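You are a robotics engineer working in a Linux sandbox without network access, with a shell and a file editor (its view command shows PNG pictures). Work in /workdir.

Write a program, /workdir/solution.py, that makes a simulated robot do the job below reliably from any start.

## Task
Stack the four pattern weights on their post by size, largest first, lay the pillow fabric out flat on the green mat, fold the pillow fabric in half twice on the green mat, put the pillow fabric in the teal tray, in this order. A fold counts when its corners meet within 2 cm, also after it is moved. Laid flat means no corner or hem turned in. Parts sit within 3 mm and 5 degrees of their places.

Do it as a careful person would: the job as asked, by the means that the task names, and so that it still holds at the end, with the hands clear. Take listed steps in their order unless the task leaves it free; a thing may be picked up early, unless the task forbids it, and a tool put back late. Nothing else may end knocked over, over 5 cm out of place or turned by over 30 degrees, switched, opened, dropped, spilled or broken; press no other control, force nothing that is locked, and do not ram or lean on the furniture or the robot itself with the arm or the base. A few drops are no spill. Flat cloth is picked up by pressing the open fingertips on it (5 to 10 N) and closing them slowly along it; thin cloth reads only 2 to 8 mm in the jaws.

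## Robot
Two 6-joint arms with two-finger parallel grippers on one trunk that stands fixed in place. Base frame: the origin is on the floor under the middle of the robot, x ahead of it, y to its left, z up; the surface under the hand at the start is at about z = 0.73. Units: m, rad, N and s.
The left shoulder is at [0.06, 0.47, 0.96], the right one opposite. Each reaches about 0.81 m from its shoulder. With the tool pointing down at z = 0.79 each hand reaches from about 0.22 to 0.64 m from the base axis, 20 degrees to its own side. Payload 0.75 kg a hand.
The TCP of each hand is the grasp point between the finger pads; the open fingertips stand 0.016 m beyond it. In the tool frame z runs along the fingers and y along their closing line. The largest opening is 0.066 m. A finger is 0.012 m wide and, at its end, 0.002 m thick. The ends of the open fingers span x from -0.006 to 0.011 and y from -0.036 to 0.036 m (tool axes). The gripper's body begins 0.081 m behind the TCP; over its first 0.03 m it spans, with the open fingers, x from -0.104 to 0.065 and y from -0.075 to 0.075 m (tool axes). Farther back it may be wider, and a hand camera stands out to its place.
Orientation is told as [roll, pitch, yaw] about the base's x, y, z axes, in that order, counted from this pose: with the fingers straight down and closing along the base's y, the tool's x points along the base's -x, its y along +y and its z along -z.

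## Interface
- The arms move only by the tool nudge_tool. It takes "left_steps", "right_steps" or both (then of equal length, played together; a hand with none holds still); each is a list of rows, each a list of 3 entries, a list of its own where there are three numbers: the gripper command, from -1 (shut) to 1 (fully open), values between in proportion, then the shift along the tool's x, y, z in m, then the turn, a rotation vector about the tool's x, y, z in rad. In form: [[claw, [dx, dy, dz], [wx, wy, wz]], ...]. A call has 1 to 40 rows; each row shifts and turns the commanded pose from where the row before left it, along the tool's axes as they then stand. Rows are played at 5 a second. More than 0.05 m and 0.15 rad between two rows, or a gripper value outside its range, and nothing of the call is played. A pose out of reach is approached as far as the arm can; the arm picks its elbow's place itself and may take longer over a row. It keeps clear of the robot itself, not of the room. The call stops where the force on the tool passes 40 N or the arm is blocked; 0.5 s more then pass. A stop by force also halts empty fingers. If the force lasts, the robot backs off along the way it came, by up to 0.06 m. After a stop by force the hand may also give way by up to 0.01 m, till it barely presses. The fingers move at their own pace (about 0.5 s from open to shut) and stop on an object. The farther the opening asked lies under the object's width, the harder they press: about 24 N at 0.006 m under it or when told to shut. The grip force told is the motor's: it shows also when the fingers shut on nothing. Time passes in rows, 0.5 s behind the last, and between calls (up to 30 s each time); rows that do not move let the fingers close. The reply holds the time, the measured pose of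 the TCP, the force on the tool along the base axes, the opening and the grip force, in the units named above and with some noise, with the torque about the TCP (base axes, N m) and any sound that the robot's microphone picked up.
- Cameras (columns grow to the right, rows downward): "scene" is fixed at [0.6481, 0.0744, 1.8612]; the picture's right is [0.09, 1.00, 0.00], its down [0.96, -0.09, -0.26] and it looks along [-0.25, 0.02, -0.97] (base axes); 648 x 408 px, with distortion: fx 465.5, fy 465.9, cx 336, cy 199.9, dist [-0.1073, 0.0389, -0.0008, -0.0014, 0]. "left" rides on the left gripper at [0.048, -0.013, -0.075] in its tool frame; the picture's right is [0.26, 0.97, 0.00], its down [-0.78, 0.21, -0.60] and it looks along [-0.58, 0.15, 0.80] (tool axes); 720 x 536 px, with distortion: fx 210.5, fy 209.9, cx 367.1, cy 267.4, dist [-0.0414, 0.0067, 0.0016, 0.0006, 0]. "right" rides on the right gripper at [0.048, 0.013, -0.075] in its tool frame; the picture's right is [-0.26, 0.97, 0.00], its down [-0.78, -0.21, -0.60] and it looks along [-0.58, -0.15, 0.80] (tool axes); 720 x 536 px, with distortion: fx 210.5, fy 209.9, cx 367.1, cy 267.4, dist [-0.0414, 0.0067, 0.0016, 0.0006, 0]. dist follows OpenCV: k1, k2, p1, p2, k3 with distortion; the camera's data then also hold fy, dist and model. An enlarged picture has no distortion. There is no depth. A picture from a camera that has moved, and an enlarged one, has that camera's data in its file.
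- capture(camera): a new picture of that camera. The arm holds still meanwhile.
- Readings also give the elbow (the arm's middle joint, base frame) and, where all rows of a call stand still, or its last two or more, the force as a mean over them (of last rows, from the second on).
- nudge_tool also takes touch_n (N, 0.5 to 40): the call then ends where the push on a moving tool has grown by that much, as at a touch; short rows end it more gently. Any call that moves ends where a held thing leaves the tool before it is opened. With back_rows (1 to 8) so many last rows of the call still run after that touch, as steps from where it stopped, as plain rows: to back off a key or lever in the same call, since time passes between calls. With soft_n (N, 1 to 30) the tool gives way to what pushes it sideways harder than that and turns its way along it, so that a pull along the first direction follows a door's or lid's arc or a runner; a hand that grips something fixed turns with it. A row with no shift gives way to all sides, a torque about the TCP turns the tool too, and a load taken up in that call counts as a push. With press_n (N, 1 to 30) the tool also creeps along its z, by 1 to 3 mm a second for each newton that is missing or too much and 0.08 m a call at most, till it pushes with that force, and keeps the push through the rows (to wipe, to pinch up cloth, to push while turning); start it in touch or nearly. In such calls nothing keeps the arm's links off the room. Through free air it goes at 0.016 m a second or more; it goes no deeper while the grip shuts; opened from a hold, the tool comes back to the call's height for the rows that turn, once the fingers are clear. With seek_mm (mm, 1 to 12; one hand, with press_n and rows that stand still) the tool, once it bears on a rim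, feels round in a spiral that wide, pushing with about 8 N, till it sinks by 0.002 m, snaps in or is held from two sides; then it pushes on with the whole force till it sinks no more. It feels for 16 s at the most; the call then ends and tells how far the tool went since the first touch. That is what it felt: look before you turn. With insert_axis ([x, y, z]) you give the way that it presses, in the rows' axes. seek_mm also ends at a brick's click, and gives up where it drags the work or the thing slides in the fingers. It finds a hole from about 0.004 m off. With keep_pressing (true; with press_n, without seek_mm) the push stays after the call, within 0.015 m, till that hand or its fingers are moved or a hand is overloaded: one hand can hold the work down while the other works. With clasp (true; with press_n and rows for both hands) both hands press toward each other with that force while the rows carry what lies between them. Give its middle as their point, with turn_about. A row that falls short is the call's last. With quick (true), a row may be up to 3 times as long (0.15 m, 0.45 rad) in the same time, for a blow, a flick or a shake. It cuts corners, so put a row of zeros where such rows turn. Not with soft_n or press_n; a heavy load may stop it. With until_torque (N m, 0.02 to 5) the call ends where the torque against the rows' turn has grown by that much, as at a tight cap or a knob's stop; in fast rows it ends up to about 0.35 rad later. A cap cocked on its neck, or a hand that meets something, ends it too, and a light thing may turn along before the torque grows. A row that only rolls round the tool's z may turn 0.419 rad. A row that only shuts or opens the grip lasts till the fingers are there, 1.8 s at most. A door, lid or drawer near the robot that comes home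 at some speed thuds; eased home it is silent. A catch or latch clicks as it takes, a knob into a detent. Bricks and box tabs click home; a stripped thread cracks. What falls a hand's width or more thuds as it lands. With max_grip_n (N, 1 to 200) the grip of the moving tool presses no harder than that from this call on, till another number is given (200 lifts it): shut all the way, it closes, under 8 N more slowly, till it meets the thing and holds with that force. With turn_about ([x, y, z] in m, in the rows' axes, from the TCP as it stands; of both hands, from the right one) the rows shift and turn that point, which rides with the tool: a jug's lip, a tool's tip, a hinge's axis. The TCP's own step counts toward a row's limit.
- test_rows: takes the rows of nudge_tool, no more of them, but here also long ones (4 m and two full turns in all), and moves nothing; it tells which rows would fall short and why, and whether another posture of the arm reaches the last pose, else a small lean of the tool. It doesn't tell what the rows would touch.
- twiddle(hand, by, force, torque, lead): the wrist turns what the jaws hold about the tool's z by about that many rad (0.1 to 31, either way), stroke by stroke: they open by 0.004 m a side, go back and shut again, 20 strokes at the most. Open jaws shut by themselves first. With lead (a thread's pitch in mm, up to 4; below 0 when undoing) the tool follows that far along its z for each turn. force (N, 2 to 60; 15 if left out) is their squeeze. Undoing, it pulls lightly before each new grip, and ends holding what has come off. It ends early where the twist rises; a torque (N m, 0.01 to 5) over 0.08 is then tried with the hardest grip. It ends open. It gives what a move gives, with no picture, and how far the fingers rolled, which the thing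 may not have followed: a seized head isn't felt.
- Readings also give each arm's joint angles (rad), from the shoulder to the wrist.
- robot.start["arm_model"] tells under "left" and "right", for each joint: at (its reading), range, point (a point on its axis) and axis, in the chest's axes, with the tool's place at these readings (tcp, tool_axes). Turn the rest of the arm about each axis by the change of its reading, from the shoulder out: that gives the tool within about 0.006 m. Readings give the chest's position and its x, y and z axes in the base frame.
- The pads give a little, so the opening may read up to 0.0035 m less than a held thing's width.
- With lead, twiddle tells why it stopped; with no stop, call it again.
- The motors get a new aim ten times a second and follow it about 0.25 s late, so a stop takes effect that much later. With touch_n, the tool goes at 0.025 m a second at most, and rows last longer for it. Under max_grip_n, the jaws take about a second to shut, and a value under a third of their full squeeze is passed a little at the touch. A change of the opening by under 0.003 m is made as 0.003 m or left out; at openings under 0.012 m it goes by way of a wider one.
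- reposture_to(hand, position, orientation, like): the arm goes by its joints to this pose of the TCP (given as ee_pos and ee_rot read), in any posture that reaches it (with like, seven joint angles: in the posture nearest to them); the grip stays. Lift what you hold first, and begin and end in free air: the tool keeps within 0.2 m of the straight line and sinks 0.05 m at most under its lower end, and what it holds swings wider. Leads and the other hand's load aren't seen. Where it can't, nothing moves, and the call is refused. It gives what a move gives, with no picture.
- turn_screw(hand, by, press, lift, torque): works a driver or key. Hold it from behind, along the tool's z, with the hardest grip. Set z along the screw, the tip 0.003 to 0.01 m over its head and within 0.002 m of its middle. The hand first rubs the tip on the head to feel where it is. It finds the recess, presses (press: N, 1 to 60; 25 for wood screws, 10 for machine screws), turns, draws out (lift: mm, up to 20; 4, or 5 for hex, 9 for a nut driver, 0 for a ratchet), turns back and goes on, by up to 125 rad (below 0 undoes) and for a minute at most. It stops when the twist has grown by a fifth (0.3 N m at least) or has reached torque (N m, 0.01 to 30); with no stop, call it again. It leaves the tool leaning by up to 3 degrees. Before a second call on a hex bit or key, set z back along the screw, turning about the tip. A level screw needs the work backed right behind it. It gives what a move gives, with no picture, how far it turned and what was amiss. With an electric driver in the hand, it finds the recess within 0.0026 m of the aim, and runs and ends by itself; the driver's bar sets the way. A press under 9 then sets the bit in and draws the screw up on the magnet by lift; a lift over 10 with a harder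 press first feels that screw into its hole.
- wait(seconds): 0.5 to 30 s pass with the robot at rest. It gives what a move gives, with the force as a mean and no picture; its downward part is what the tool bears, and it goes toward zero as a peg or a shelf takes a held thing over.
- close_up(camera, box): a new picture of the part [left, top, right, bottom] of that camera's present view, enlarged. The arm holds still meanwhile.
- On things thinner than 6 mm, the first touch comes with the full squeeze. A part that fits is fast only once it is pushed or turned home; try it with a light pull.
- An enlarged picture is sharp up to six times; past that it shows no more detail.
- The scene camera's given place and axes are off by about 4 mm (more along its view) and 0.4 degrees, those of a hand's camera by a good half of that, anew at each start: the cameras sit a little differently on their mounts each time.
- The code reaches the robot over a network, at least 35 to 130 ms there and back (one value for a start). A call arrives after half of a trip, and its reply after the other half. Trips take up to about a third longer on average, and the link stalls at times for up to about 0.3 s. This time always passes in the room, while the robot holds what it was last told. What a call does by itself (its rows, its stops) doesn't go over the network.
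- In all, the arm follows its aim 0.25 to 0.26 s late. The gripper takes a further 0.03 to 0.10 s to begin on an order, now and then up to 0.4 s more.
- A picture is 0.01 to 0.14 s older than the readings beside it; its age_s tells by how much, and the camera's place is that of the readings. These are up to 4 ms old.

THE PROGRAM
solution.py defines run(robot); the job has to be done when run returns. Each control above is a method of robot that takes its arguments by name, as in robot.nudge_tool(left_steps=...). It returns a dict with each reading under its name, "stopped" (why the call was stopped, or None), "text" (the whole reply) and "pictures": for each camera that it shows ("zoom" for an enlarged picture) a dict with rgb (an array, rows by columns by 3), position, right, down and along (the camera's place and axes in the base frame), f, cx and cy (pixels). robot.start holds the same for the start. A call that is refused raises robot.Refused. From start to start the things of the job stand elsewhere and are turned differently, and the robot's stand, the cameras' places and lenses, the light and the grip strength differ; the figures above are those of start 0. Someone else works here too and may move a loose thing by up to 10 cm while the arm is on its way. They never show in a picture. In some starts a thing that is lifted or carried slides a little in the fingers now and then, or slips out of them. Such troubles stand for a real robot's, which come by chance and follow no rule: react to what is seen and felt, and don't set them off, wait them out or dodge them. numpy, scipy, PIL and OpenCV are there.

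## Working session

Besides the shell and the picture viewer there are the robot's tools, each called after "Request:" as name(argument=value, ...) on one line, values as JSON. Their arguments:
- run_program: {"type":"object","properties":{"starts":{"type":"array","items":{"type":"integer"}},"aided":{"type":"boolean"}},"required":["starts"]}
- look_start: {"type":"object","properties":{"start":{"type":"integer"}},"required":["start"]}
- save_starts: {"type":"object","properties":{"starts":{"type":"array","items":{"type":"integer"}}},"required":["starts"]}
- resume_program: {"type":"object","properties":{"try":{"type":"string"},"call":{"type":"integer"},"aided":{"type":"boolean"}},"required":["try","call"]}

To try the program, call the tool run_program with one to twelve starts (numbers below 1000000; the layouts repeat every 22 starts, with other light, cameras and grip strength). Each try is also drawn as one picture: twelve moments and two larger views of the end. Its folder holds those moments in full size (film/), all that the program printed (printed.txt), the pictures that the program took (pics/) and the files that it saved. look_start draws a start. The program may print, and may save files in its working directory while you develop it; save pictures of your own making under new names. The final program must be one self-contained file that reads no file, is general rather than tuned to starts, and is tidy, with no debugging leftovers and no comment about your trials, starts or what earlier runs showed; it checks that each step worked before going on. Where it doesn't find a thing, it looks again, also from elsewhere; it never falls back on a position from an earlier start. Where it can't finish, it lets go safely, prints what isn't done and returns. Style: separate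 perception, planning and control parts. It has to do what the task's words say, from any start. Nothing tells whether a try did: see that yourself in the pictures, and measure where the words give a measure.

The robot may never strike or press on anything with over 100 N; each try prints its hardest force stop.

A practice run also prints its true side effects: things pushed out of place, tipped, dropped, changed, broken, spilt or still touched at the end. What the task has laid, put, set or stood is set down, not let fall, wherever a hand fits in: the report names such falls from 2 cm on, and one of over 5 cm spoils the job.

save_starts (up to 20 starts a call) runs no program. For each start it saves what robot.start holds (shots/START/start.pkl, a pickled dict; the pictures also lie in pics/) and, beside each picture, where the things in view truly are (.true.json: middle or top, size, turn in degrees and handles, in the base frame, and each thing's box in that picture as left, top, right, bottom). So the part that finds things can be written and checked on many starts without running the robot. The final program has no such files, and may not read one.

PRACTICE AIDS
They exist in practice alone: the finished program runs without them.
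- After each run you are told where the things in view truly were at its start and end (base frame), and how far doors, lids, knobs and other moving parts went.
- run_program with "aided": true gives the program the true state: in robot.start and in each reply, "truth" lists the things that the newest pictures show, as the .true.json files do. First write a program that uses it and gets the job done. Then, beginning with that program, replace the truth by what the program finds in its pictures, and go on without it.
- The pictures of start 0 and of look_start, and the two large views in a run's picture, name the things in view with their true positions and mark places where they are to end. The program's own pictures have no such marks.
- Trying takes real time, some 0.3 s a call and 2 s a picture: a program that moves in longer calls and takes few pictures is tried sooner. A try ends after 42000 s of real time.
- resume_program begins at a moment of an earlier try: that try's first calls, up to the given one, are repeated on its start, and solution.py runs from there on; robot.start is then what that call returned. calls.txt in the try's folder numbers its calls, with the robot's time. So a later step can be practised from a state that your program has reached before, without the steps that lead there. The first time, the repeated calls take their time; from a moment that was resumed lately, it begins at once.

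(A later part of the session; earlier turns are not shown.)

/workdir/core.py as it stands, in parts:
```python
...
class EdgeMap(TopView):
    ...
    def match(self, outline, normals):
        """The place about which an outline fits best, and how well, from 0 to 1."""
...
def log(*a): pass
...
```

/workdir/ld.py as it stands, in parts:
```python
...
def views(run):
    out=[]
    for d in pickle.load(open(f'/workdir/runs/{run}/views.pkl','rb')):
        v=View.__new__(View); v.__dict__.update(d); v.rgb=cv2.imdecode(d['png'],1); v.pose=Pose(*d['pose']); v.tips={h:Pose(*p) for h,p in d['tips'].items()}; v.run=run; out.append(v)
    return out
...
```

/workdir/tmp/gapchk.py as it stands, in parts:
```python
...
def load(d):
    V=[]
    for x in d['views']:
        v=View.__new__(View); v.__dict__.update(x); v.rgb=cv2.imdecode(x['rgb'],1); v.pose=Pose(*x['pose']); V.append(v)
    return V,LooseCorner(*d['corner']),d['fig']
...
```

```bash
cd /workdir && cat src/55_hands.py; sed -n '/^def plan_scoop/,$p' src/40_fabric_plan.py; sed -n 1,32p src/40_fabric_plan.py
```

```text
def travel(rig, poses, opening=None, rest=0):
    """Go over everything on the table to above the given poses."""
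    paths = {}
    for hand, pose in poses.items():
        paths[hand] = [end if end.point[2] > TABLE_Z + TRAVEL_HEIGHT else Pose(above(end.point, TRAVEL_HEIGHT), end.axes)
                       for end in (rig.goal(hand), pose)]
    return rig.move(paths, speed=0.23, jaws=None if opening is None else dict.fromkeys(poses, opening), rest=rest)


def lead(rig, paths, **options):
    """Move hands that have the fabric; a stop on the way is a mishap."""
    if not rig.move(paths, **options):
        raise Mishap("a hand was stopped on its way")


def carry(rig, table, facings, stations, speed=0.2, rest=0):
    """Lead the hands that hold the fabric through stations."""
    lead(rig, plan_carry(rig.arms, table, facings, stations), speed=speed, rest=rest)


def press_down(rig, poses, push=PINCH_PUSH):
    """Set the fingertips of one or both hands down with a push; False if they are stopped on the way."""
    if max(rig.goal(hand).point[2] - pose.point[2] for hand, pose in poses.items()) > 0.025:
        if not rig.move({hand: raised(pose, 0.012) for hand, pose in poses.items()}, speed=0.11):
            return False
    touches = {hand: shifted(pose, rig.miss(hand)[:2]) for hand, pose in poses.items()}
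    for again in range(4):
        aims = {hand: [touch, rig.arms[hand].pressing(touch, rig.aim[hand], push)][bool(again):] for hand, touch in touches.items()}
        if not rig.move(aims, speed=0.06):
            return False
        where(rig, *aims)  #dev
        errors = {hand: rig.tip(hand).point[2] - touch.point[2] for hand, touch in touches.items()}
        touches = {hand: raised(touches[hand], error) for hand, error in errors.items() if abs(error) > 0.0015}
        if not touches:
            break
    return True


def sweep(rig, ends, opening):
    """Draw fingertips that bear on the fabric along the table to their ends."""
    for _ in range(2):
        rig.move({hand: shifted(rig.goal(hand), end - rig.tip(hand).point[:2]) for hand, end in ends.items()},
                 speed=0.04, jaws=dict.fromkeys(ends, opening))
        where(rig)  #dev
    [rig.hand_view(h) for h in ends if KEEP.get('peek')]  #dev


def close_along(rig, hands, shift, opening):
    """Open or shut the jaws slowly, while the hands go along the table by some shift; False if they are stopped."""
    return rig.move({hand: [shifted(rig.goal(hand), share * shift) for share in np.linspace(0, 1, 9)[1:]] for hand in hands},
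                    jaws=dict.fromkeys(hands, opening))


def lift_off(rig, hands):
    rig.move({hand: Pose(rig.tip(hand).point + 0.07 * UP, rig.goal(hand).axes) for hand in hands}, speed=0.15)


def gather(rig, hand, pose):
    """Take hold of the uppermost fold of a heap: a bunch of folds would tangle in the jaws."""
    for height in np.arange(0.031, 0.0, -0.008):
        rig.set_jaws({hand: HEAP_BITE.opening})
        rig.move({hand: raised(pose, height)}, speed=0.12)
        where(rig, hand); rig.hand_view(hand)  #dev
        rig.set_jaws({hand: AIR_GRIP}, rows=4)
        log('PINCHED', hand, rig.opening(hand))  #dev
        if rig.opening(hand) > 0.005:
            let_go(rig, [hand], 0.02)
            raise Mishap("the jaws have caught more than a fold")
        if rig.opening(hand) > 0.0015:
            break
    rig.move({hand: raised(pose, height + 0.03)}, speed=0.1)
    rig.hand_view(hand)  #dev


def pinch(rig, hand, pose):
    """Gather a pleat of the uppermost layer between the fingertips; tells where they were set down."""
    press_down(rig, {hand: pose})
    grip = rig.tip(hand)
    rig.set_jaws({hand: FABRIC_GRIP})
    rig.move({hand: raised(pose, 0.035)}, speed=0.1)
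    log('PINCHED', hand, rig.opening(hand)); rig.hand_view(hand)  #dev
    return grip


def let_go(rig, hands, opening):
    """Open the jaws and draw the fingers straight up."""
    rig.set_jaws(dict.fromkeys(hands, opening))
    lift_off(rig, hands)


def unpinch(rig, table, grips, corners):
    """Set the held corners of a hem down in their places.

    The hands come down toward each other, so that the loose ends trail out behind them and are not
    turned under. The opening fingers then draw the pleats out flat."""
    across = unit(corners["left"].place - corners["right"].place)
    ends = {hand: plan_release(rig.arms[hand], table, grips[hand], corners[hand]) for hand in HANDS}
    rig.move({hand: raised(shifted(end, -0.008 * SIDE[hand] * across), 0.02) for hand, end in ends.items()}, speed=0.12)
    pleats = {hand: end for hand, end in ends.items() if grips[hand] is not HANGING_GRIP}
    press_down(rig, {hand: shifted(end, -0.034 * SIDE[hand] * across) for hand, end in pleats.items()})
    for hand, end in pleats.items():
        sweep(rig, {hand: end.point[:2] + 0.003 * SIDE[hand] * across}, PLEAT_WIDTH)
    lift_off(rig, pleats)
    for hand in set(ends) - set(pleats):
        rig.move({hand: raised(ends[hand], 0.004)}, speed=0.1)
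        let_go(rig, [hand], FULL_OPENING)


def unscoop(rig, hands, outward, opening):
    """Let go of a crease by drawing the outer fingers away, so that it falls outward."""
    poses = {hand: rig.goal(hand) for hand in hands}
    rig.move({hand: Pose(point + np.copysign(opening / 2, axes[:2, 1] @ outward) * axes[:, 1], axes)
              for hand, (point, axes) in poses.items()}, 0.04, dict.fromkeys(hands, opening))
    lift_off(rig, hands)


def swivel(rig, paths, opening):
    """Turn folded fabric on the mat under the fingertips."""
    starts = {hand: path[0] for hand, path in paths.items()}
    if not (travel(rig, starts, opening) and press_down(rig, starts, 7.5)):
        raise Mishap("a hand was stopped on its way")
    rig.move({hand: [Pose(pose.point + rig.goal(hand).point - path[0].point, pose.axes) for pose in path[1:]]
              for hand, path in paths.items()}, speed=0.06)
    where(rig)  #dev
    lift_off(rig, paths)
    rig.move({hand: shifted(rig.goal(hand), -0.08 * rig.arms[hand].outward(path[-1].point)) for hand, path in paths.items()})


def rub(rig, hand, shift, starts, push=1.5):
    """Hold the fabric down with one hand, and let the other one's fingertips slide lightly over it."""
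    if travel(rig, starts, STROKING_JAWS):
        press_down(rig, {OTHER[hand]: starts[OTHER[hand]]}, 11.0)
        press_down(rig, {hand: starts[hand]}, push)
        rig.move({hand: shifted(rig.goal(hand), shift)}, speed=0.04)
        lift_off(rig, HANDS)


def stroke(rig, table, strokes, push=PINCH_PUSH):
    """Shift the fabric under the fingertips of one or both hands; a stroke tells a place and a shift."""
    plans = {hand: plan_stroke(rig.arms[hand], table, *path) for hand, path in strokes.items()}
    poses = {hand: pose for hand, (pose, _) in plans.items()}
    if max(cost for _, cost in plans.values()) < 10 and travel(rig, poses, STROKING_JAWS):
        press_down(rig, poses, push)
        sweep(rig, {hand: rig.tip(hand).point[:2] + shift for hand, (_, shift) in strokes.items()}, STROKING_JAWS)
        lift_off(rig, strokes)


def plan_scoop(arm, table, seen, side, width):
    """The pose with one fingertip on the mat before the packet's closed end, and the other on its four layers.
    These hold together best away from its open side, which is given."""
    ahead, way = seen.box.axes.T
    end = seen.nearest(seen.rim_toward(way) - 0.02 * SIDE[side] * ahead)
    point, axes = plan_pinch(arm, table, end + (0.005 - width / 2) * way, ahead, width, 0.0)[0]
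    return Pose(point, turn(-0.06 * np.r_[ahead, 0]) @ axes)


def plan_tray_entry(tray, side):
    """The poses through which the hand draws the packet over the tray's nearer end wall and onto its floor.

    Its open side, which is given, keeps away from the side wall. The fingers end up leaning, so that they clear
    the far wall and the held end falls outward."""
    ahead = tray.axes[:, 0]
    return [Pose(above(tray.place((-0.02 * SIDE[side], past - tray.size[1] / 2)), height), turn(lean * np.r_[ahead, 0]) @ hand_axes(ahead))
            for past, height, lean in ((-0.05, 0.09, 0.0), (0.04, 0.1, 0.0), (0.15, 0.09, 0.2), (0.205, 0.03, 0.35), (0.207, 0.013, 0.35))]


def plan_heap_grip(arms, table, seen, tried):
    """The hand and the place on its rim by which to lift a heap of fabric, away from places tried in vain.

    In the basket the fingers have most room at the middle of a side. Fabric that lies folded is taken well inside
    its rim, where the fingertips meet the uppermost layer alone."""
    tips = seen.corners() + seen.tips()
    if table.vessel_at(seen.middle) == "basket":
        floor = table.vessels["basket"].outline.grown(-0.012)
        tips = [Tip(floor.place(side * floor.size / 2 + aside * leftward(side)), -floor.axes @ side, np.pi + 3 * abs(aside))
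                for side, aside in product(heading(np.arange(4) * np.pi / 2), (-0.035, -0.012, 0.012, 0.035))]
    elif seen.is_folded():
        tips = [Tip(seen.middle - 0.04 * inward, inward, np.pi / 2) for inward in heading(np.arange(8) * np.pi / 4)]

    def cost(option):
        hand, tip = option
        return (0.03 * plan_bite(arms[hand], table, tip, HEAP_BITE)[1] + 0.5 * abs(tip.angle - np.pi / 2)
                + 2 * abs(table.mat.local(tip.place)[1]) + 0.8 * tip.place[0]
                + 0.2 * sum(length(tip.place - place) < 0.015 for place in tried))

    return min(product(HANDS, tips), key=cost)


def crowding(table, spot):
    """By how much the flat fabric on a spot would come too near to what stands around."""
    rim = np.linspace(spot.corners, np.roll(spot.corners, 1, axis=0), 16)
    return max(0.015 - clearance(table.obstacles, above(rim)).min(), 0)


def plan_spot(table):
    """Where the flat fabric is to lie: on the mat, near the robot, and clear of what stands around."""
    mat, tall = table.mat, [thing for thing in table.obstacles if thing.height > 0.02]

    def cost(spot):
        elbow_room = clearance(tall, above(spot.corners))
        return (30 * crowding(table, spot) + 30 * max(0.015 - mat.depth(spot.corners).min(), 0)
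                + 30 * np.sum(np.maximum(0.09 - elbow_room, 0) ** 2) + abs(spot.middle[0] - 0.46) + 3 * spot.yaw ** 2
                + 0.5 * abs(mat.local(spot.middle)[1]))

    return min((Rectangle(mat.place((x, y)), FABRIC_SIZE, mat.yaw + yaw) for x, y, yaw in product(
        np.arange(-0.04, 0.041, 0.01), np.arange(-0.05, 0.051, 0.005), np.arange(-0.2, 0.21, 0.04))), key=cost)


def next_corner(arms, table, seen, points, keepers):
    """Once the fabric has been trailed away from the robot by two points, of which the keepers' are corners: the hand
    that is to keep its corner, at best the last one, and the corner that shares a long hem with that, or None if it is hidden."""
    def chord(keeper, tip):
        return length(above(tip.place) - points[keeper])

    options = [(keeper, tip) for keeper, tip in product(keepers, seen.tips())
               if tip.angle < 2.1 and tip.place[0] < seen.rim[:, 0].min() + 0.08
               and max(0.29, chord(OTHER[keeper], tip) - 0.02) < chord(keeper, tip) < 0.45
               and plan_bite(arms[OTHER[keeper]], table, tip, hem_bite(OTHER[keeper], -1))[1] < 10]
    return min(options, key=lambda option: abs(chord(*option) - HEM_SPAN - 0.03) + 0.05 * (option[0] != keepers[-1]),
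               default=(keepers[0], None))


def plan_relay(arms, table, seen, ways):
    """By which hem to lay spread fabric down again, far (1) or near (-1), after some ways have been tried in vain:
    the better one, unless that does not help; None if it had better be unfurled afresh."""
    options = [way for way in (-1, 1) if seen.is_spread() and len(ways) < 5 and all(
        plan_bite(arms[hand], table, corner, hem_bite(hand, way))[1] < 10 for hand, corner in seen.hem(way).items())]
    return min(options, key=lambda way: seen.disorder(way) + 0.02 * ways.count(way), default=None)


def plan_stretch(seen, line):
    """The strokes, by hand, that draw the fabric taut between a right and a left corner."""
    right, left = (seen.corners()[index] for index in line)
    pull = unit(left.place - right.place) * np.clip(seen.shortfall(line) / 2 + 0.004, 0.005, 0.04)
    return {hand: (corner.place + 0.035 * corner.inward, SIDE[hand] * pull) for hand, corner in zip(HANDS, (left, right))}


def plan_stroke(arm, table, place, shift):
    """The pose in which shut fingertips begin a stroke, and what it costs."""
    floor, inside = table.floor_at(place), table.vessels.get(table.vessel_at(place))
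    pose, cost = max((hand_pose(arm, above(end, floor), None, table.obstacles, STROKING_JAWS, 1.5, inside=inside)
                      for end in (place, place + shift)), key=lambda option: option[1])
    return Pose(above(place, floor + 0.002), pose.axes), cost


def plan_rub(arms, table, seen, index):
    """How to roll a turned-in corner open: the hand that rubs outward over it, its shift, and where both hands
    begin, as the other one holds the fabric down; None if they cannot get there."""
    hand, corner, outward = HANDS[index < 2], seen.corners()[index].place, seen.box.diagonals[index]
    plans = {OTHER[hand]: plan_stroke(arms[OTHER[hand]], table, corner - 0.28 * outward, np.zeros(2)),
             hand: plan_stroke(arms[hand], table, corner - 0.035 * outward, 0.065 * outward)}
    if max(cost for _, cost in plans.values()) < 10:
        return hand, 0.065 * outward, {side: pose for side, (pose, _) in plans.items()}
    return None


def plan_end_look(arm, seen, hand):
    """The pose from which a hand's camera looks aslant at the corners on the other hand's side."""
    facing = -SIDE[hand] * seen.box.axes[:, 1]
    return hand_pose(arm, above(seen.middle + 0.03 * facing - [0.03, 0], 0.14), facing, lean=0.7 * facing)[0]


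def plan_flattening(arm, table, seen, index):
    """The poses through which fingertips stroke a standing corner down, till they lie on either side of its kink;
    None if they cannot get there."""
    meeting, axes = seen.hems_meeting(index)
    inward = unit(axes.sum(0))
    facing = leftward(inward) * np.sign(leftward(inward) @ arm.outward(meeting))
    pose, cost = plan_pinch(arm, table, meeting + (0.007 + KINK_SPAN / 2) * inward, facing, KINK_SPAN, 0.3)
    return [raised(shifted(pose, way * inward), height) for way, height in ((0.016, 0.02), (0.014, 0.004), (0.0, 0.0))] if cost < 10 else None


def plan_crease_grips(arms, table, seen):
    """The poses that pinch the flat fabric near the middles of its short hems; None if they are out of reach."""
    middles = np.array([corner.place for corner in seen.corners()])[np.array([(2, 3), (0, 1)])].mean(1)
    grips = {}
    for hand, middle in zip(HANDS, middles):
        inward = SIDE[hand] * unit(middles[1] - middles[0])
        end = next(place for place in middle + np.arange(-0.03, 0.2, 0.001)[:, None] * inward if seen.depth(place) > 0)
        grips[hand], cost = plan_pinch(arms[hand], table, end + 0.03 * inward, inward, CREASE_PLEAT.width, 0.0)
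        log('cost', cost, grips[hand].point, grips[hand].axes[:, 2])  #dev
        if cost > 10:
            return None
    return grips


def plan_trail(grips, ahead):
    """The poses through which two hands lift the fabric by its crease, and trail it down toward the robot:
    so far that both halves are drawn straight."""
    middle = (grips["left"].point + grips["right"].point) / 2
    stations = [(0.0, 0.17), (0.135, 0.165), (0.125, 0.154), (0.035, 0.124), (-0.01, 0.08), (-0.06, 0.02), (-0.12, 0.008)]
    paths = {hand: [] for hand in HANDS}
    for (way, height), (hand, grip) in product(stations, grips.items()):
        place = middle[:2] + way * ahead
        tilt = turn(-np.clip(3 * (place[0] - 0.47), 0, 0.7) * np.r_[leftward(ahead), 0])
        paths[hand].append(Pose(above(place, height) + grip.point - middle, tilt @ grip.axes))
    return {hand: path[:2] for hand, path in paths.items()}, {hand: path[2:] for hand, path in paths.items()}


def turning_stages(table, lying, goal):
    """The places through which folded fabric is slid and turned to a goal, giving way sideways to what stands around."""
    stages = []
    for share in np.linspace(0, 1, 12):
        stage = Rectangle((1 - share) * lying.middle + share * goal.middle, lying.size, (1 - share) * lying.yaw + share * goal.yaw)
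        room = min(share, 1 - share) * 0.2
        stages.append(min((stage._replace(middle=stage.middle + [0, aside]) for aside in np.linspace(-room, room, 21)),
                          key=lambda option: 30 * crowding(table, option) + length(option.middle - stage.middle)))
    return stages


def plan_strip_turn(arms, table, lying, side):
    """The poses through which shut fingertips turn the strip, till the end that lay on one side points at the robot."""
    goal = Rectangle(np.array([0.504, 0.005 + table.mat.middle[1] / 4]), None, SIDE[side] * 1.59)
    paths = {hand: [] for hand in HANDS}
    for stage, hand in product(turning_stages(table, lying, goal), HANDS):
        place = stage.place((0.0, SIDE[hand] * (0.135 if hand == side else 0.083)))
        facing = heading(stage.yaw - goal.yaw / 2 - 0.75 * SIDE[hand])
        pose, _ = hand_pose(arms[hand], above(place, 0.002), facing, table.obstacles, STROKING_JAWS, lean=0.3 * arms[hand].outward(place))
        paths[hand].append(raised(pose, 0.005 * length(pose.axes[2, :2])))
    return paths


def plan_end_grips(seen, side):
    """The poses with one fingertip on the mat before the strip's near end and the other on both its layers,
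    and the way along the strip. Its open side is given."""
    corners = seen.hem(-1)
    across = unit(corners["left"].place - corners["right"].place)
    ahead, grips = -leftward(across), {}
    for hand, corner in corners.items():
        inward = -SIDE[hand] * across
        place = corner.place + END_INSET[hand == side] * inward
        edge = (seen.nearest(place + 0.004 * inward - 0.005 * ahead) - place) @ ahead
        grips[hand] = Pose(above(place + (edge + END_PLEAT.width / 2 - 0.006) * ahead, 0.0045),
                           turn(-0.05 * np.r_[across, 0]) @ hand_axes(across, END_LEAN[hand], inward))
    return grips, ahead


def plan_end_carry(arms, table, grips, middle, ahead, stations):
    """The poses through which both hands carry the strip's end. A station tells how far the end goes ahead of
    a place, how high it is, and how far the fingers point back, so that the end will fall forward."""
    across, half = leftward(ahead), 0.505 * length(grips["left"].point - grips["right"].point)
    paths = {hand: [] for hand in HANDS}
    for (way, height, tilt), hand in product(stations, HANDS):
        point = above(middle + way * ahead + SIDE[hand] * half * across, height)
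        options = [Pose(point, turn(back * np.r_[across, 0]) @ hand_axes(across, END_LEAN[hand] + more, -SIDE[hand] * across))
                   for back in np.arange(tilt, -0.31, -0.05) for more in (0.0, 0.07, 0.14)]
        paths[hand].append(next((pose for pose in options if arms[hand].overreach(*pose) < -0.004), options[-1]))
    return paths


def plan_end_place(lower, points, side, overhang, thickness):
    """From the strip's far half and the hands that hold its near end: its loose corner, and the middle of the place
    where that end belongs. The less its lower layer stood out, and the thicker the pleat is at the creased side,
    the farther the end will spring."""
    corners = {hand: lower.tip_toward(np.array([1.0, SIDE[hand]])).place for hand in HANDS}
    ahead = unit(sum(corners[hand] - points[hand][:2] for hand in HANDS))
    corner = LooseCorner(corners[side], np.array([-ahead, -SIDE[side] * leftward(ahead)]))
    spring = 0.7 * np.clip(0.01 - overhang, -0.006, 0.004) + 2.5 * max(thickness - 0.003, 0.0)
    middle = np.array([spring, END_INSET[True] + 0.5 * length(points["left"] - points["right"])])
    return corner, corner.place + (middle - CARRYING_CREEP) @ corner.axes


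def over_corner(corner, inward, height):
    """An upright hand at some way inside a packet's loose corner, with its jaws closing along the long hems."""
    return Pose(above(corner.place + inward @ corner.axes, height), hand_axes(-leftward(corner.axes[0])))


def plan_end_press(arm, corner):
    """The way by which shut fingertips come down from behind on the packet's open end, near its loose corner."""
    points = [above(corner.place + (back, 0.011) @ corner.axes, height)
              for back, height in ((0.05, 0.04), (0.045, 0.02), (0.016, 0.016), (0.016, 0.005))]
    return [Pose(point, reaching(arm, points[-1], -leftward(corner.axes[0])).axes) for point in points]


def plan_tug(packet, corner):
    """The poses that pin the packet's inner layer, where it stands out at the closed end, and that bear on the uppermost one."""
    along, inward = corner.axes
    places = {"left": packet.tip_toward(0.6 * along - inward).place + [-0.014, 0.008] @ corner.axes,
              "right": corner.place + [0.07, 0.016] @ corner.axes}
    return {hand: Pose(above(place, 0.003), hand_axes(-leftward(along), 0.33, -SIDE[hand] * along)) for hand, place in places.items()}


def plan_corner_looks(corner):
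    """Two poses from which a hand's camera looks down on a loose corner, past the walls of a tray."""
    return [shifted(over_corner(corner, (back, 0.025), 0.1), -0.05 * leftward(corner.axes[0])) for back in (0.02, 0.11)]


def plan_packet_turn(arm, table, lying):
    """The poses through which the left hand's open fingertips turn the packet, till it lies before the tray
    with its closed end toward that."""
    tray, mat = table.vessels["teal tray"].outline, table.mat
    place = mat.place(np.clip(mat.local(tray.place((0.0, -0.34))), (-0.115, -0.13), (0.05, 0.13)))
    return [plan_pinch(arm, table, stage.middle, heading(stage.yaw - 0.2), FULL_OPENING, 0.0)[0]
            for stage in turning_stages(table, lying, Rectangle(place, None, tray.yaw - np.pi / 2))]


def held_across(spot, ahead, span, height):
    """Both hands' points when they hold an edge across a spot, some way ahead of its middle."""
    return {hand: above(spot.place((ahead, SIDE[hand] * span / 2)), height) for hand in HANDS}


def landing(drop, height):
    """For fabric that hangs down by a drop: how far short of its place and how high the held edge
    goes on the way down, so that the rest trails out behind it."""
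    return [(drop + 0.05, drop + 0.04), (drop + 0.05, drop + 0.015), (0.78 * drop, 0.78 * drop),
            (0.03, 0.02 + height), (0.0, height)]


def plan_carry(arms, table, facings, stations):
    """Each holding hand's poses through stations, which tell the fingertips' points by hand.

    Two hands that hold the fabric up lean away from each other, so that they keep clear of it."""
    paths = {hand: [] for hand in stations[0]}
    for station in stations:
        middle = np.mean(list(station.values()), axis=0)
        for hand, point in station.items():
            lean = unit((middle - point)[:2]) * max(point[2] - TABLE_Z, 1.2 - 7 * length((middle - point)[:2]))
            outward = bearing(arms[hand].outward(point))
            facing = heading(outward + np.clip(wrapped(bearing(facings[hand]) - outward), -2.4, 2.4))
            paths[hand].append(hand_pose(arms[hand], point, facing, table.obstacles, 0.03, 0.3, lean=lean,
                                         inside=table.vessels.get(table.vessel_at(point)))[0])
    return paths


# How far inside the rim the fingertips are set down, how wide they open, and the angle from a tip's
# middle line to the pleat that they raise.
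Bite = namedtuple("Bite", "margin opening slant")
HEAP_BITE = Bite(0.008, 0.05, 0.0)
# Where a hand has a corner, along and across the corner's middle line, and how it is turned from that line.
Grip = namedtuple("Grip", "offset skew")
HANGING_GRIP = Grip(np.array([0.022, 0.0]), 0.0)
# How much fabric the jaws gather, how hard they press on it, how far they shut, and between which openings
# they then hold a clean pleat: a thinner one lacks a layer, and a thicker one is bunched.
Pleat = namedtuple("Pleat", "width push grip thickness")
CREASE_PLEAT = Pleat(PLEAT_WIDTH, 7.0, 0.001, (0.0013, 0.004))
END_PLEAT = Pleat(0.054, 8.0, FABRIC_GRIP, (0.00215, 0.0052))
PACKET_PLEAT = Pleat(0.038, 10.0, FABRIC_GRIP, (0.0028, 0.0058))
# At the strip's end: how far inside its open and its creased side the hands take it,
# and how far they lean away from each other.
END_INSET = {True: 0.014, False: 0.02}
END_LEAN = {"left": 0.3, "right": 0.45}
KINK_SPAN = 0.028  # how much of a corner the fingertips take between them to bend its kink back
# On the way into the tray a packet's upper half creeps back and outward; the second fold allows for this much of it.
CARRYING_CREEP = np.array([0.002, -0.002])


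def hem_bite(hand, way):
    """The bite that gathers the end of a hem which both hands will hold, and will lay down going ahead (1) or back (-1)."""
    return Bite(0.01, PLEAT_WIDTH, -way * SIDE[hand] * np.pi / 4)


def plan_pinch(arm, table, place, facing, opening, twist, lean=(0, 0)):
    """The pose that sets both fingertips on the fabric about a place, and what it costs."""
    pose, cost = hand_pose(arm, above(place, table.floor_at(place)), facing, table.obstacles, opening, twist,
                           level=True, inside=table.vessels.get(table.vessel_at(place)), lean=lean)
    return raised(pose, 0.001 + 0.004 * abs(pose.axes[2, 0])), cost
```

```bash
cd /workdir && cat tmp/hv.py; awk -F'[][ ]' '$2>=398 && $2<=424' runs/164_start227/log.txt | cut -c1-170 | grep -v ">>" | head -70; python3 - <<'E'
import pickle
V=pickle.load(open('/workdir/runs/164_start227/views.pkl','rb'))
print([(v['n'],v.get('cam',v.get('name'))) for v in V if 395<=v['n']<=430]); print(V[0].keys())
E
```

```text
import sys; sys.path.insert(0,'/workdir')
from ld import *
# hv.py NNN cols start:a-b,...  hand views (upright crop) and zoomed scene views, with true corners
ims=[];lab=[]; cols=int(sys.argv[2]); w=1920//cols; R=float(os.environ.get('R',0.13))
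for a in sys.argv[3:]:
    *rr,s,ns=a.split(':'); sys.argv[1]=(rr or [sys.argv[1]])[0]; r=glob.glob(f'/workdir/runs/{sys.argv[1]}_start{s}')+glob.glob(f'/workdir/runs/{sys.argv[1]}_start{s}_*'); r=os.path.basename(r[0]); K=state(r)['keep']; V=views(r)
    for n in ns.split(','):
        a,b=map(int,(n.split('-')*2)[:2])
        for v in V:
            if not a<=v.n<=b or (not v.hand and (v.focal[0]<560 or os.environ.get("H"))): continue
            f=v.truth.get('pillow fabric'); C=np.array(f['own_corners'])+K['off'] if f else []
            if v.hand:
                im=v.rgb.copy(); Q=[np.ravel(v.pixels(c)) for c in C]
                if np.any(v.distortion): im=im[40:340,170:570]; Q=[q-[170,40] for q in Q]
                Q=[(np.array(im.shape[1::-1])-1-q)*w/im.shape[1] for q in Q]; im=cv2.resize(im[::-1,::-1],(w,w*im.shape[0]//im.shape[1]),interpolation=cv2.INTER_CUBIC)
            else:
                mid=hit_level(v.pose.point,v.rays(np.array([v.rgb.shape[1::-1]])/2))[0]; span=min(R*2,abs(v.pose.point[2]-.73)*v.rgb.shape[0]/2/v.focal[0]*1.15)
                t=TopView(v,mid,span,2*span/w); im=t.rgb[w//8:-w//8-1,:w].copy(); Q=[((hit_level(v.pose.point,(c-v.pose.point)[None])[0]-t.origin)/t.step)[::-1]-[0,w//8] for c in C]
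            for k,(q,c) in enumerate(zip(Q,C)):
                q=tuple(int(x) for x in np.clip(q,-999,9999)); cv2.circle(im,q,2,(0,0,255),-1); cv2.putText(im,f'{k}',(q[0]+3,q[1]-2),0,0.45,(0,255,255),1,cv2.LINE_AA)
            ims.append(im); lab.append(f'{s}:{v.n} {(v.hand or " ")[0]}')
sheet(ims,cols,labels=lab)
[400 645s 2327r] NOTE ruck 0.94 0.81
[400 645s 2327r] NOTE fit 0.96 [13.4 -0.2 -0.3  0. ]
[400 645s 2327r] NOTE gap 4 [-1,3,2] true 18 [[2,0,2],[12,10,0],[10,2,1],[-1,-2,1]]
[404 655s 2335r]    left [0.385  0.1223 0.7317] err [ 3.1 -1.8  7.7] [-0.7 -0.3 -0.2] F [-0.6, 2.0, 16.6] o 0.038 q [0.78 0.72 1.57 0.16 0.75 0.64]
[406 659s 2357r] PINCHED left 0.004
[408 659s 2359r] post [ 0.5674 -0.3567] 0.8 ('off', [-1.6, 2.3], 0.772)
[408 659s 2360r] teal tray [0.389  0.3711] 0.68 ('off', [-1.0, -1.9], 0.75)
[408 659s 2360r] basket [0.6451 0.3204] 0.71 ('off', [-0.9, -1.6], 0.76)
[408 659s 2361r] weight tray [ 0.3534 -0.4068] 0.76 ('off', [-0.6, 0.2], 0.736)
[413 672s 2404r] post [ 0.5674 -0.3566] 0.8 ('off', [-1.6, 2.4], 0.772)
[413 672s 2405r] teal tray [0.3883 0.372 ] 0.87 ('off', [-1.7, -1.0], 0.75)
[413 672s 2405r] basket [0.645  0.3204] 0.71 ('off', [-1.0, -1.6], 0.76)
[413 672s 2405r] weight tray [ 0.3534 -0.4068] 0.77 ('off', [-0.6, 0.2], 0.736)
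[415 672s 2407r]    fabric [[0.294, 0.269, 0.735], [0.33, 0.254, 0.735], [0.322, 0.254, 0.735], [0.314, 0.245, 0.735]] open 0.28 top 0.758 {}
[415 672s 2407r]    seen 0.0377 Rectangle(middle=array([0.389 , 0.3657]), size=array([0.1832, 0.2198]), yaw=np.float64(-0.0675653289616918))
[415 672s 2407r] NOTE FOLD[39,[-21,14,5],[15,-2,5],[7,-2,5],[-1,-10,5]]
[415 672s 2407r] NOTE size [28,2] 1.119
[415 672s 2407r] NOTE in 8
[419 679s 2412r] NOTE ruck 0.95 0.79
[419 679s 2412r] NOTE fit 0.97 [ 8.   0.1 -0.1 -0.2]
[419 679s 2412r] NOTE gap 32 [18,-23,4] true 39 [[20,-24,5],[8,13,5],[7,5,5],[-2,-3,5]]
[419 679s 2412r] NOTE MISHAP the fabric's corners have parted in the tray
[421 682s 2414r] post [ 0.5673 -0.3567] 0.8 ('off', [-1.7, 2.3], 0.772)
[421 682s 2415r] teal tray [0.3885 0.3719] 0.87 ('off', [-1.5, -1.1], 0.75)
[421 682s 2415r] basket [0.645  0.3203] 0.71 ('off', [-1.0, -1.7], 0.76)
[421 682s 2415r] weight tray [ 0.3534 -0.4068] 0.77 ('off', [-0.6, 0.2], 0.736)
[423 682s 2417r]    fabric [[0.294, 0.269, 0.735], [0.33, 0.254, 0.735], [0.322, 0.254, 0.735], [0.314, 0.245, 0.735]] open 0.28 top 0.758 {}
[423 682s 2417r]    seen 0.0377 Rectangle(middle=array([0.3887, 0.3658]), size=array([0.1829, 0.2199]), yaw=np.float64(-0.06351386199535426))
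[(395, None), (396, None), (398, None), (400, None), (407, None), (408, None), (413, None), (414, None), (415, None), (417, None), (419, None), (421, None), (422, None), (423, None), (425, None)]
dict_keys(['n', 'kind', 'hand', 'pose', 'focal', 'centre', 'distortion', 'png', 'tips', 'opening', 'truth'])
```

```bash
cd /workdir && grep -n "PINCHED\|NOTE in" runs/164_start229/log.txt | awk -F'[][ ]' '$2>270 && $2<310' ; R=0.16 python3 tmp/hv.py 164 4 227:396,407,415,417 229:283,294,302,304 225:356,367,375,377
```

```text
254:[293 440s 1342r] PINCHED left 0.0043
267:[302 453s 1427r] NOTE in 6
```

View /workdir/tmp/a.png

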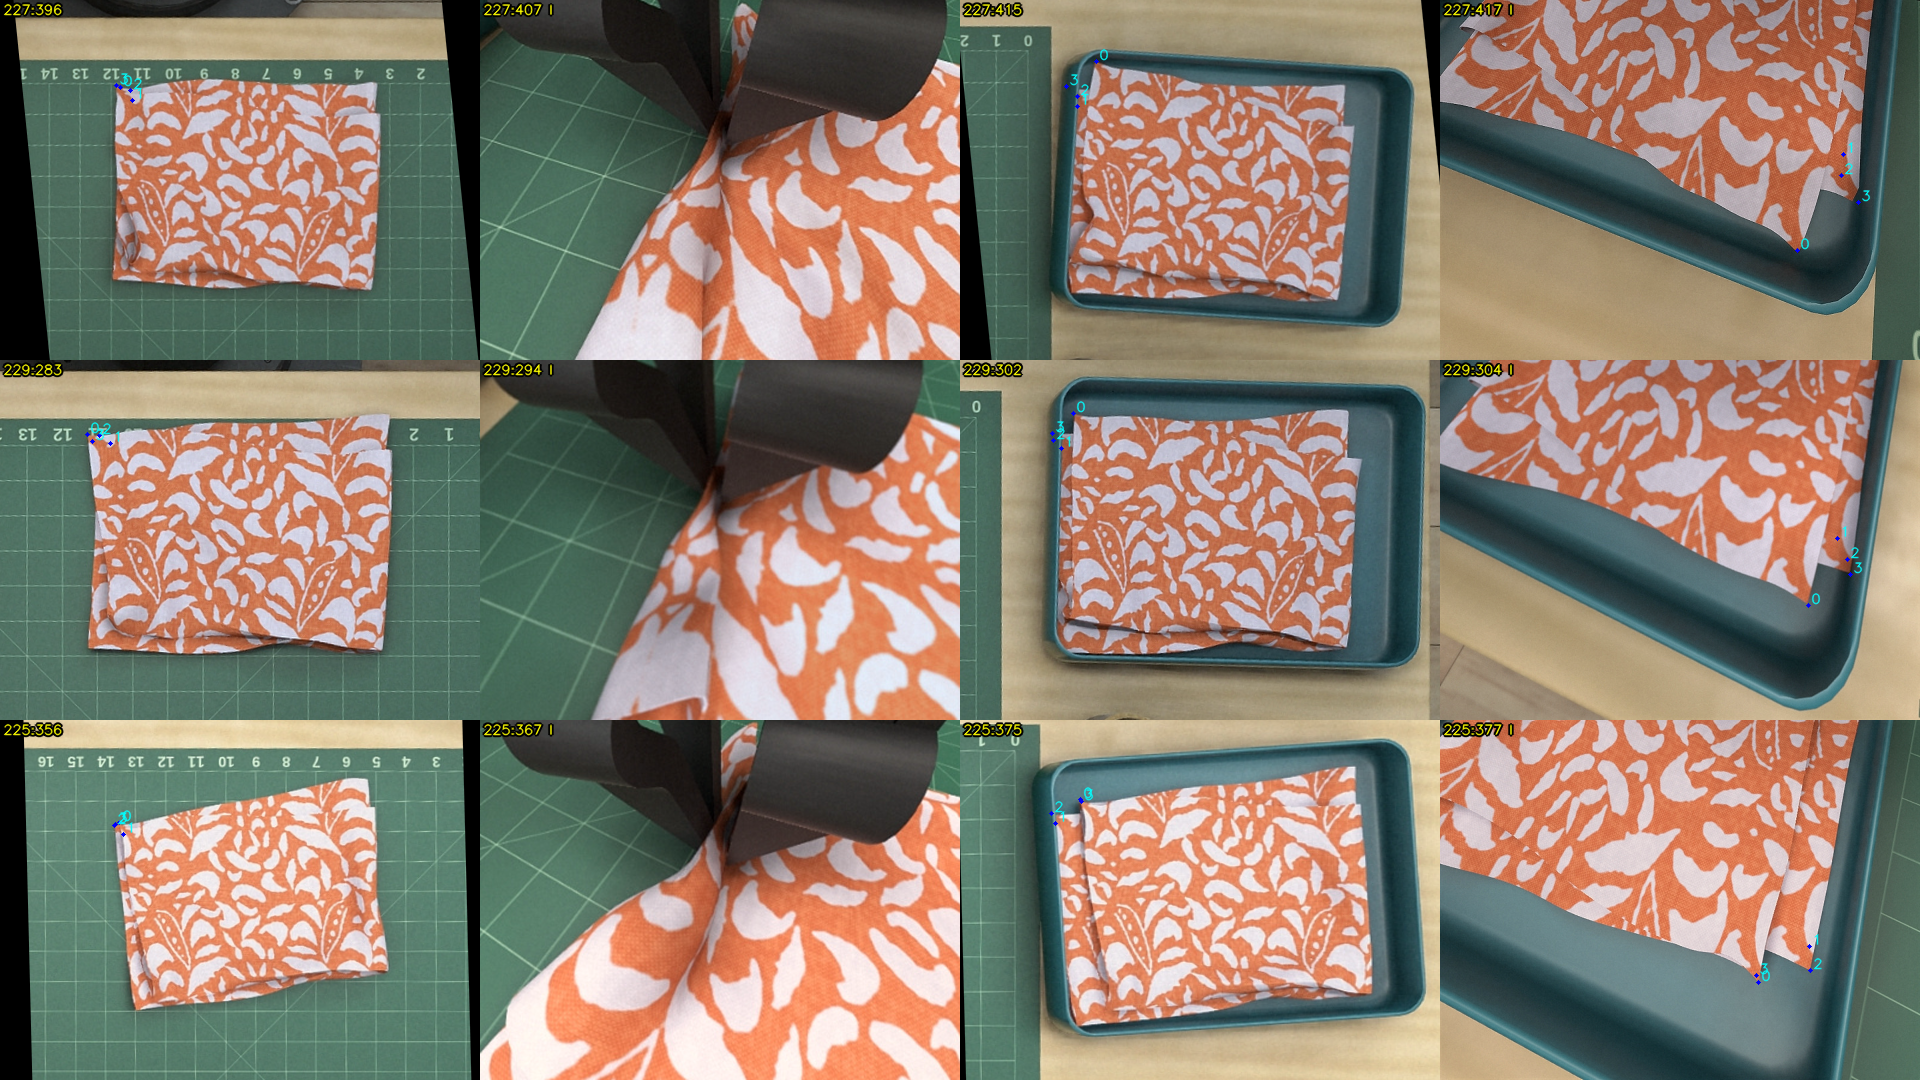

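```bash
cd /workdir && cat > tmp/ro.py <<'E'
import sys,re,glob,os
from collections import Counter
rows=[]
for p in sys.argv[1:]:
  for d in sorted(glob.glob(f'/workdir/runs/{p}_start*')):
    if not os.path.exists(d+'/log.txt'): continue
    t0=0; k=0; cur=None; stage=''
    for l in open(d+'/log.txt'):
        m=re.match(r'\[(\d+) (\d+)s \d+r\] NOTE (.*)',l)
        if not m: continue
        n,t,s=int(m[1]),int(m[2]),m[3]
        if s.startswith('FLAT'): cur=[p,d.split('start')[1],n,k,t-t0,(s.split()+[''])[2]]; k+=1; stage='F1'
        elif cur and s.startswith('near'): stage='F2'
        elif cur and s.startswith('beyond'): stage='even'
        elif cur and s.startswith('in '): stage='tray'
        elif cur and (s.startswith('MISHAP') or s.startswith('DONE')):
            rows.append(cur+[stage,s[7:45] if s[0]=='M' else 'OK']); cur=None; t0=t
        elif cur and stage=='tray' and not re.match('in |gap|ruck|fit|FOLD|size',s):
            rows.append(cur+[stage,'OK']); cur=None; t0=t
    if cur is None and k and t-t0>60 and rows[-1][-1]!='OKx': rows.append([p,d.split('start')[1],n,k,t-t0,'','flat','never'])
for r in rows:
    if r[3]>0: print(*r)
for first in (True,False):
    print('first' if first else 'later',Counter((r[6],r[7]) for r in rows if (r[3]==0)==first).most_common())
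E
python3 tmp/ro.py $(seq 144 156) 164
```

```text
149 43 858 1 568  flat never
150 45 350 1 98  flat never
150 46 510 1 415  flat never
150 48 312 1 126  flat never
150 50 391 1 157  flat never
150 51 359 1 161  flat never
150 52 350 1 117  flat never
150 54 383 1 107  flat never
150 55 373 1 180  flat never
151 57 401 1 300 -1.0 F1 the fabric's corners do not meet
151 57 1014 2 882  flat never
151 58 470 1 282 1.0 even the strip's end has fallen beyond the 
151 58 761 2 366 1.0 even the packet's corners do not lie open o
151 58 929 3 152  flat never
151 59 563 1 420 1.0 even the strip's end has fallen beyond the 
151 59 1059 2 593  flat never
151 60 529 1 430 -1.0 F2 the jaws get no clean hold of all laye
151 60 1053 2 600  flat never
151 61 411 1 339 1.0 F2 the jaws get no clean hold of all laye
151 61 957 2 707  flat never
151 62 512 1 453 -1.0 even a hand was stopped on its way
151 62 1032 2 554  flat never
151 63 402 1 290 -1.0 F2 a hand was stopped on its way
151 64 525 1 254 1.0 even the strip's end has fallen beyond the 
151 64 1034 2 649  flat never
151 65 1052 1 285 1.0 even the strip's end has fallen beyond the 
151 66 979 1 313  flat never
151 67 1029 1 1088  flat never
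151 68 992 1 1160  flat never
152 71 439 1 124  flat never
152 77 442 1 196  flat never
154 168 467 1 291 1.0 even the packet's corners do not lie open o
154 168 1249 2 1057  flat never
154 174 498 1 170 -1.0 even the fabric's corners do not meet
154 174 1282 2 900  flat never
154 92 511 1 182 -1.0 even the fabric's corners do not meet
154 92 896 2 377 1.0 tray OK
154 93 1216 1 1110 1.0 even the strip's end has fallen beyond the 
154 96 952 1 507 1.0 even the fabric's corners do not meet
154 96 1365 2 379  flat never
154 98 421 1 180 -1.0 F1 the fabric's corners do not meet
154 98 853 2 586 1.0 even the packet's corners do not lie open o
154 98 1305 3 546  flat never
154 99 1309 1 1339  flat never
155 178 483 1 318  flat never
155 180 426 1 168  flat never
155 186 484 1 245  flat never
155 190 478 1 240  flat never
156 200 358 1 129  flat never
156 209 330 1 121 1.0 even the packet's corners do not lie open o
156 210 364 1 101  flat never
164 220 662 1 696  flat never
164 221 444 1 245 -1.0 tray the fabric's corners have parted in th
164 221 703 2 89  flat never
164 222 435 1 464 -1.0 even the fabric's corners do not meet
164 222 715 2 220  flat never
164 224 693 1 518  flat never
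164 225 690 1 434 1.0 even the packet's corners do not lie open o
164 227 692 1 442 1.0 even the packet's corners do not lie open o
164 228 715 1 552  flat never
164 229 525 1 285 1.0 F1 the fabric's corners do not meet
164 229 765 2 339 -1.0 even the strip's end has fallen beyond the 
164 230 671 1 567  flat never
first [(('tray', 'OK'), 20), (('tray', "the fabric's corners have parted in th"), 13), (('even', "the packet's corners do not lie open o"), 13), (('even', "the fabric's corners do not meet"), 11), (('even', "the strip's end has fallen beyond the "), 5), (('F2', 'the jaws get no clean hold of all laye'), 4), (('even', 'a hand was stopped on its way'), 4), (('F1', "the fabric's corners do not meet"), 2), (('even', 'the jaws get no clean hold of all laye'), 1)]
later [(('flat', 'never'), 38), (('even', "the strip's end has fallen beyond the "), 6), (('even', "the packet's corners do not lie open o"), 6), (('even', "the fabric's corners do not meet"), 4), (('F1', "the fabric's corners do not meet"), 3), (('F2', 'the jaws get no clean hold of all laye'), 2), (('even', 'a hand was stopped on its way'), 1), (('F2', 'a hand was stopped on its way'), 1), (('tray', 'OK'), 1), (('tray', "the fabric's corners have parted in th"), 1)]
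```

```bash
cd /workdir && cat > tmp/fr.py <<'E'
import sys,re,glob,os,ast
import numpy as np
# first rounds: true corners (c0,c3,c1 relative to c2) at the first and last look on the mat, and at the last in the tray
ss=lambda v:'['+','.join(f'{x:3.0f}' for x in np.ravel(v))+']'
for p in sys.argv[1:]:
  for d in sorted(glob.glob(f'/workdir/runs/{p}_start*')):
    if not os.path.exists(d+'/log.txt'): continue
    k=0; G=[]; tray=False; out=None; B=None
    for l in open(d+'/log.txt'):
        m=re.match(r'\[(\d+) (\d+)s \d+r\] NOTE (.*)',l)
        if not m: continue
        n,t,s=int(m[1]),int(m[2]),m[3]
        if s.startswith('FLAT'):
            k+=1
            if k==2: break
        if k!=1 or out: continue
        if s.startswith('beyond'): B=s[7:]
        if s.startswith('in '): tray=True
        if s.startswith('gap'): G.append((tray,s))
        if s.startswith('MISHAP'): out=s[7:50]; N=n
        if s.startswith('DONE') or (tray and not re.match('in |gap|ruck|fit|FOLD|size|MISHAP',s)): out='OK'; N=n
    if k:
        M=[s for tr,s in G if not tr]; T=[s for tr,s in G if tr]
        f=lambda s:s.split(' true ')[0].split()[1]+'/'+s.split(' true ')[1]
        print(p,d.split('start')[1],N,out,'|',len(M),f(M[-1]) if M else B,'|',f(T[-1]) if T else '')
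E
python3 tmp/fr.py 152 154 155 156 164 | grep -v " OK " | cut -c1-230;  python3 tmp/fr.py 152 154 155 156 164 | grep -c " OK "
```

```text
152 69 553 the fabric's corners have parted in the tra | 6 14/10 [[10,-2,5],[9,3,1],[0,-2,2],[4,2,7]] | 21/14 [[14,-1,8],[4,6,5],[0,1,6],[6,1,11]]
152 70 390 the packet's corners do not lie open on eac | 0 [[-2,8],[-2,8],[0,7]] [[-2,8],[93,7],[82,0],[34,17]] | 
152 71 355 the jaws get no clean hold of all layers | 0 None | 
152 77 298 the strip's end has fallen beyond the other | 0 [[0,1],[2,-2],[19,-15]] [[9,5],[16,-14],[0,-3],[18,-1]] | 
152 78 471 the fabric's corners have parted in the tra | 7 5/22 [[1,0,2],[9,20,1],[-1,16,2],[11,-1,1]] | 27/30 [[14,-22,9],[1,6,6],[1,1,7],[17,-18,5]]
152 80 531 the fabric's corners do not meet | 5 20/23 [[-1,1,1],[6,-8,1],[14,-10,6],[21,-6,0]] | 
154 168 273 the packet's corners do not lie open on eac | 0 [[-5,3],[-4,1],[-4,1]] [[116,5],[3,8],[-5,0],[113,9]] | 
154 171 1274 the fabric's corners do not meet | 5 26/58 [[0,-2,1],[20,0,2],[18,-8,1],[47,30,0]] | 
154 174 386 the fabric's corners have parted in the tra | 7 12/12 [[5,-8,6],[7,3,1],[0,-1,2],[3,-5,3]] | 34/34 [[29,-16,12],[3,5,5],[1,0,6],[28,-14,5]]
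154 92 378 the fabric's corners have parted in the tra | 4 17/15 [[6,-10,10],[12,1,1],[-1,-2,1],[11,-10,3]] | 26/26 [[16,-18,7],[6,5,5],[0,-1,5],[15,-18,5]]
154 93 495 the fabric's corners do not meet | 5 22/20 [[-1,0,1],[0,5,2],[12,0,16],[14,1,1]] | 
154 96 577 the fabric's corners have parted in the tra | 13 14/30 [[7,-9,7],[2,20,2],[1,-2,3],[8,-8,2]] | 37/53 [[33,-16,12],[-1,26,8],[2,2,9],[26,-13,9]]
154 98 303 the jaws get no clean hold of all layers | 0 None | 
154 99 391 the fabric's corners have parted in the tra | 5 13/14 [[5,-7,5],[8,6,1],[-1,-1,2],[4,-7,2]] | 36/40 [[25,-22,9],[-3,7,7],[-6,1,9],[26,-21,6]]
155 176 391 None | 0 None | 
155 178 208 the packet's corners do not lie open on eac | 0 [[-1,3],[0,0],[0,0]] [[53,5],[10,3],[-1,-1],[-2,10]] | 
155 180 287 the packet's corners do not lie open on eac | 1 17/19 [[3,-9,1],[0,0,1],[11,-7,5],[14,-12,1]] | 
155 181 287 None | 3 14/25 [[10,12,19],[10,3,1],[0,-2,1],[6,19,10]] | 
155 186 263 the packet's corners do not lie open on eac | 0 [[2,1],[3,-1],[4,-2]] [[88,21],[15,3],[1,-3],[81,8]] | 
155 188 263 None | 3 17/16 [[1,9,9],[11,0,1],[-1,-2,1],[-1,8,2]] | 
155 189 263 None | 4 11/15 [[7,9,3],[9,0,1],[1,-3,2],[14,4,3]] | 
155 190 269 the fabric's corners do not meet | 4 21/19 [[5,16,4],[9,3,1],[1,-2,4],[5,14,2]] | 
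156 200 273 the packet's corners do not lie open on eac | 0 [[0,4],[1,2],[3,2]] [[97,63],[7,11],[0,1],[80,13]] | 
156 201 315 the fabric's corners do not meet | 5 24/153 [[146,37,12],[6,6,1],[-1,-2,1],[9,6,3]] | 
156 205 336 the fabric's corners have parted in the tra | 3 9/23 [[1,-2,7],[15,16,0],[8,5,1],[7,-4,6]] | 33/48 [[23,-17,28],[8,23,5],[3,14,5],[4,5,18]]
156 208 408 the fabric's corners do not meet | 5 23/31 [[21,-9,2],[9,5,1],[0,-1,2],[29,-10,6]] | 
156 209 246 the packet's corners do not lie open on eac | 0 [[0,12],[1,10],[2,9]] [[25,30],[6,18],[1,9],[5,26]] | 
156 210 290 the fabric's corners do not meet | 4 21/24 [[0,-1,1],[24,2,1],[18,-10,1],[5,-5,1]] | 
164 220 238 the packet's corners do not lie open on eac | 0 [[0,-3],[1,-5],[3,-5]] [[150,64],[7,15],[2,-5],[124,48]] | 
164 221 270 the fabric's corners do not meet | 4 19/16 [[5,10,12],[5,5,1],[0,-2,2],[6,12,3]] | 
164 222 133 the fabric's corners do not meet | 0 None | 
164 223 1012 the jaws get no clean hold of all layers | 19 7/25 [[1,0,4],[11,22,1],[0,18,3],[10,3,3]] | 
164 225 411 the fabric's corners have parted in the tra | 11 5/11 [[3,-1,3],[6,9,1],[-1,0,1],[0,-1,2]] | 25/28 [[22,-11,7],[1,6,5],[-1,-1,5],[19,-8,6]]
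164 227 419 the fabric's corners have parted in the tra | 3 4/18 [[2,0,2],[12,10,0],[10,2,1],[-1,-2,1]] | 32/39 [[20,-24,5],[8,13,5],[7,5,5],[-2,-3,5]]
164 229 336 the fabric's corners have parted in the tra | 3 12/19 [[0,-1,7],[17,4,1],[9,-2,2],[4,3,5]] | 19/31 [[13,-13,8],[6,17,5],[0,10,5],[1,-1,12]]
164 230 297 the jaws get no clean hold of all layers | 0 None | 
12
```

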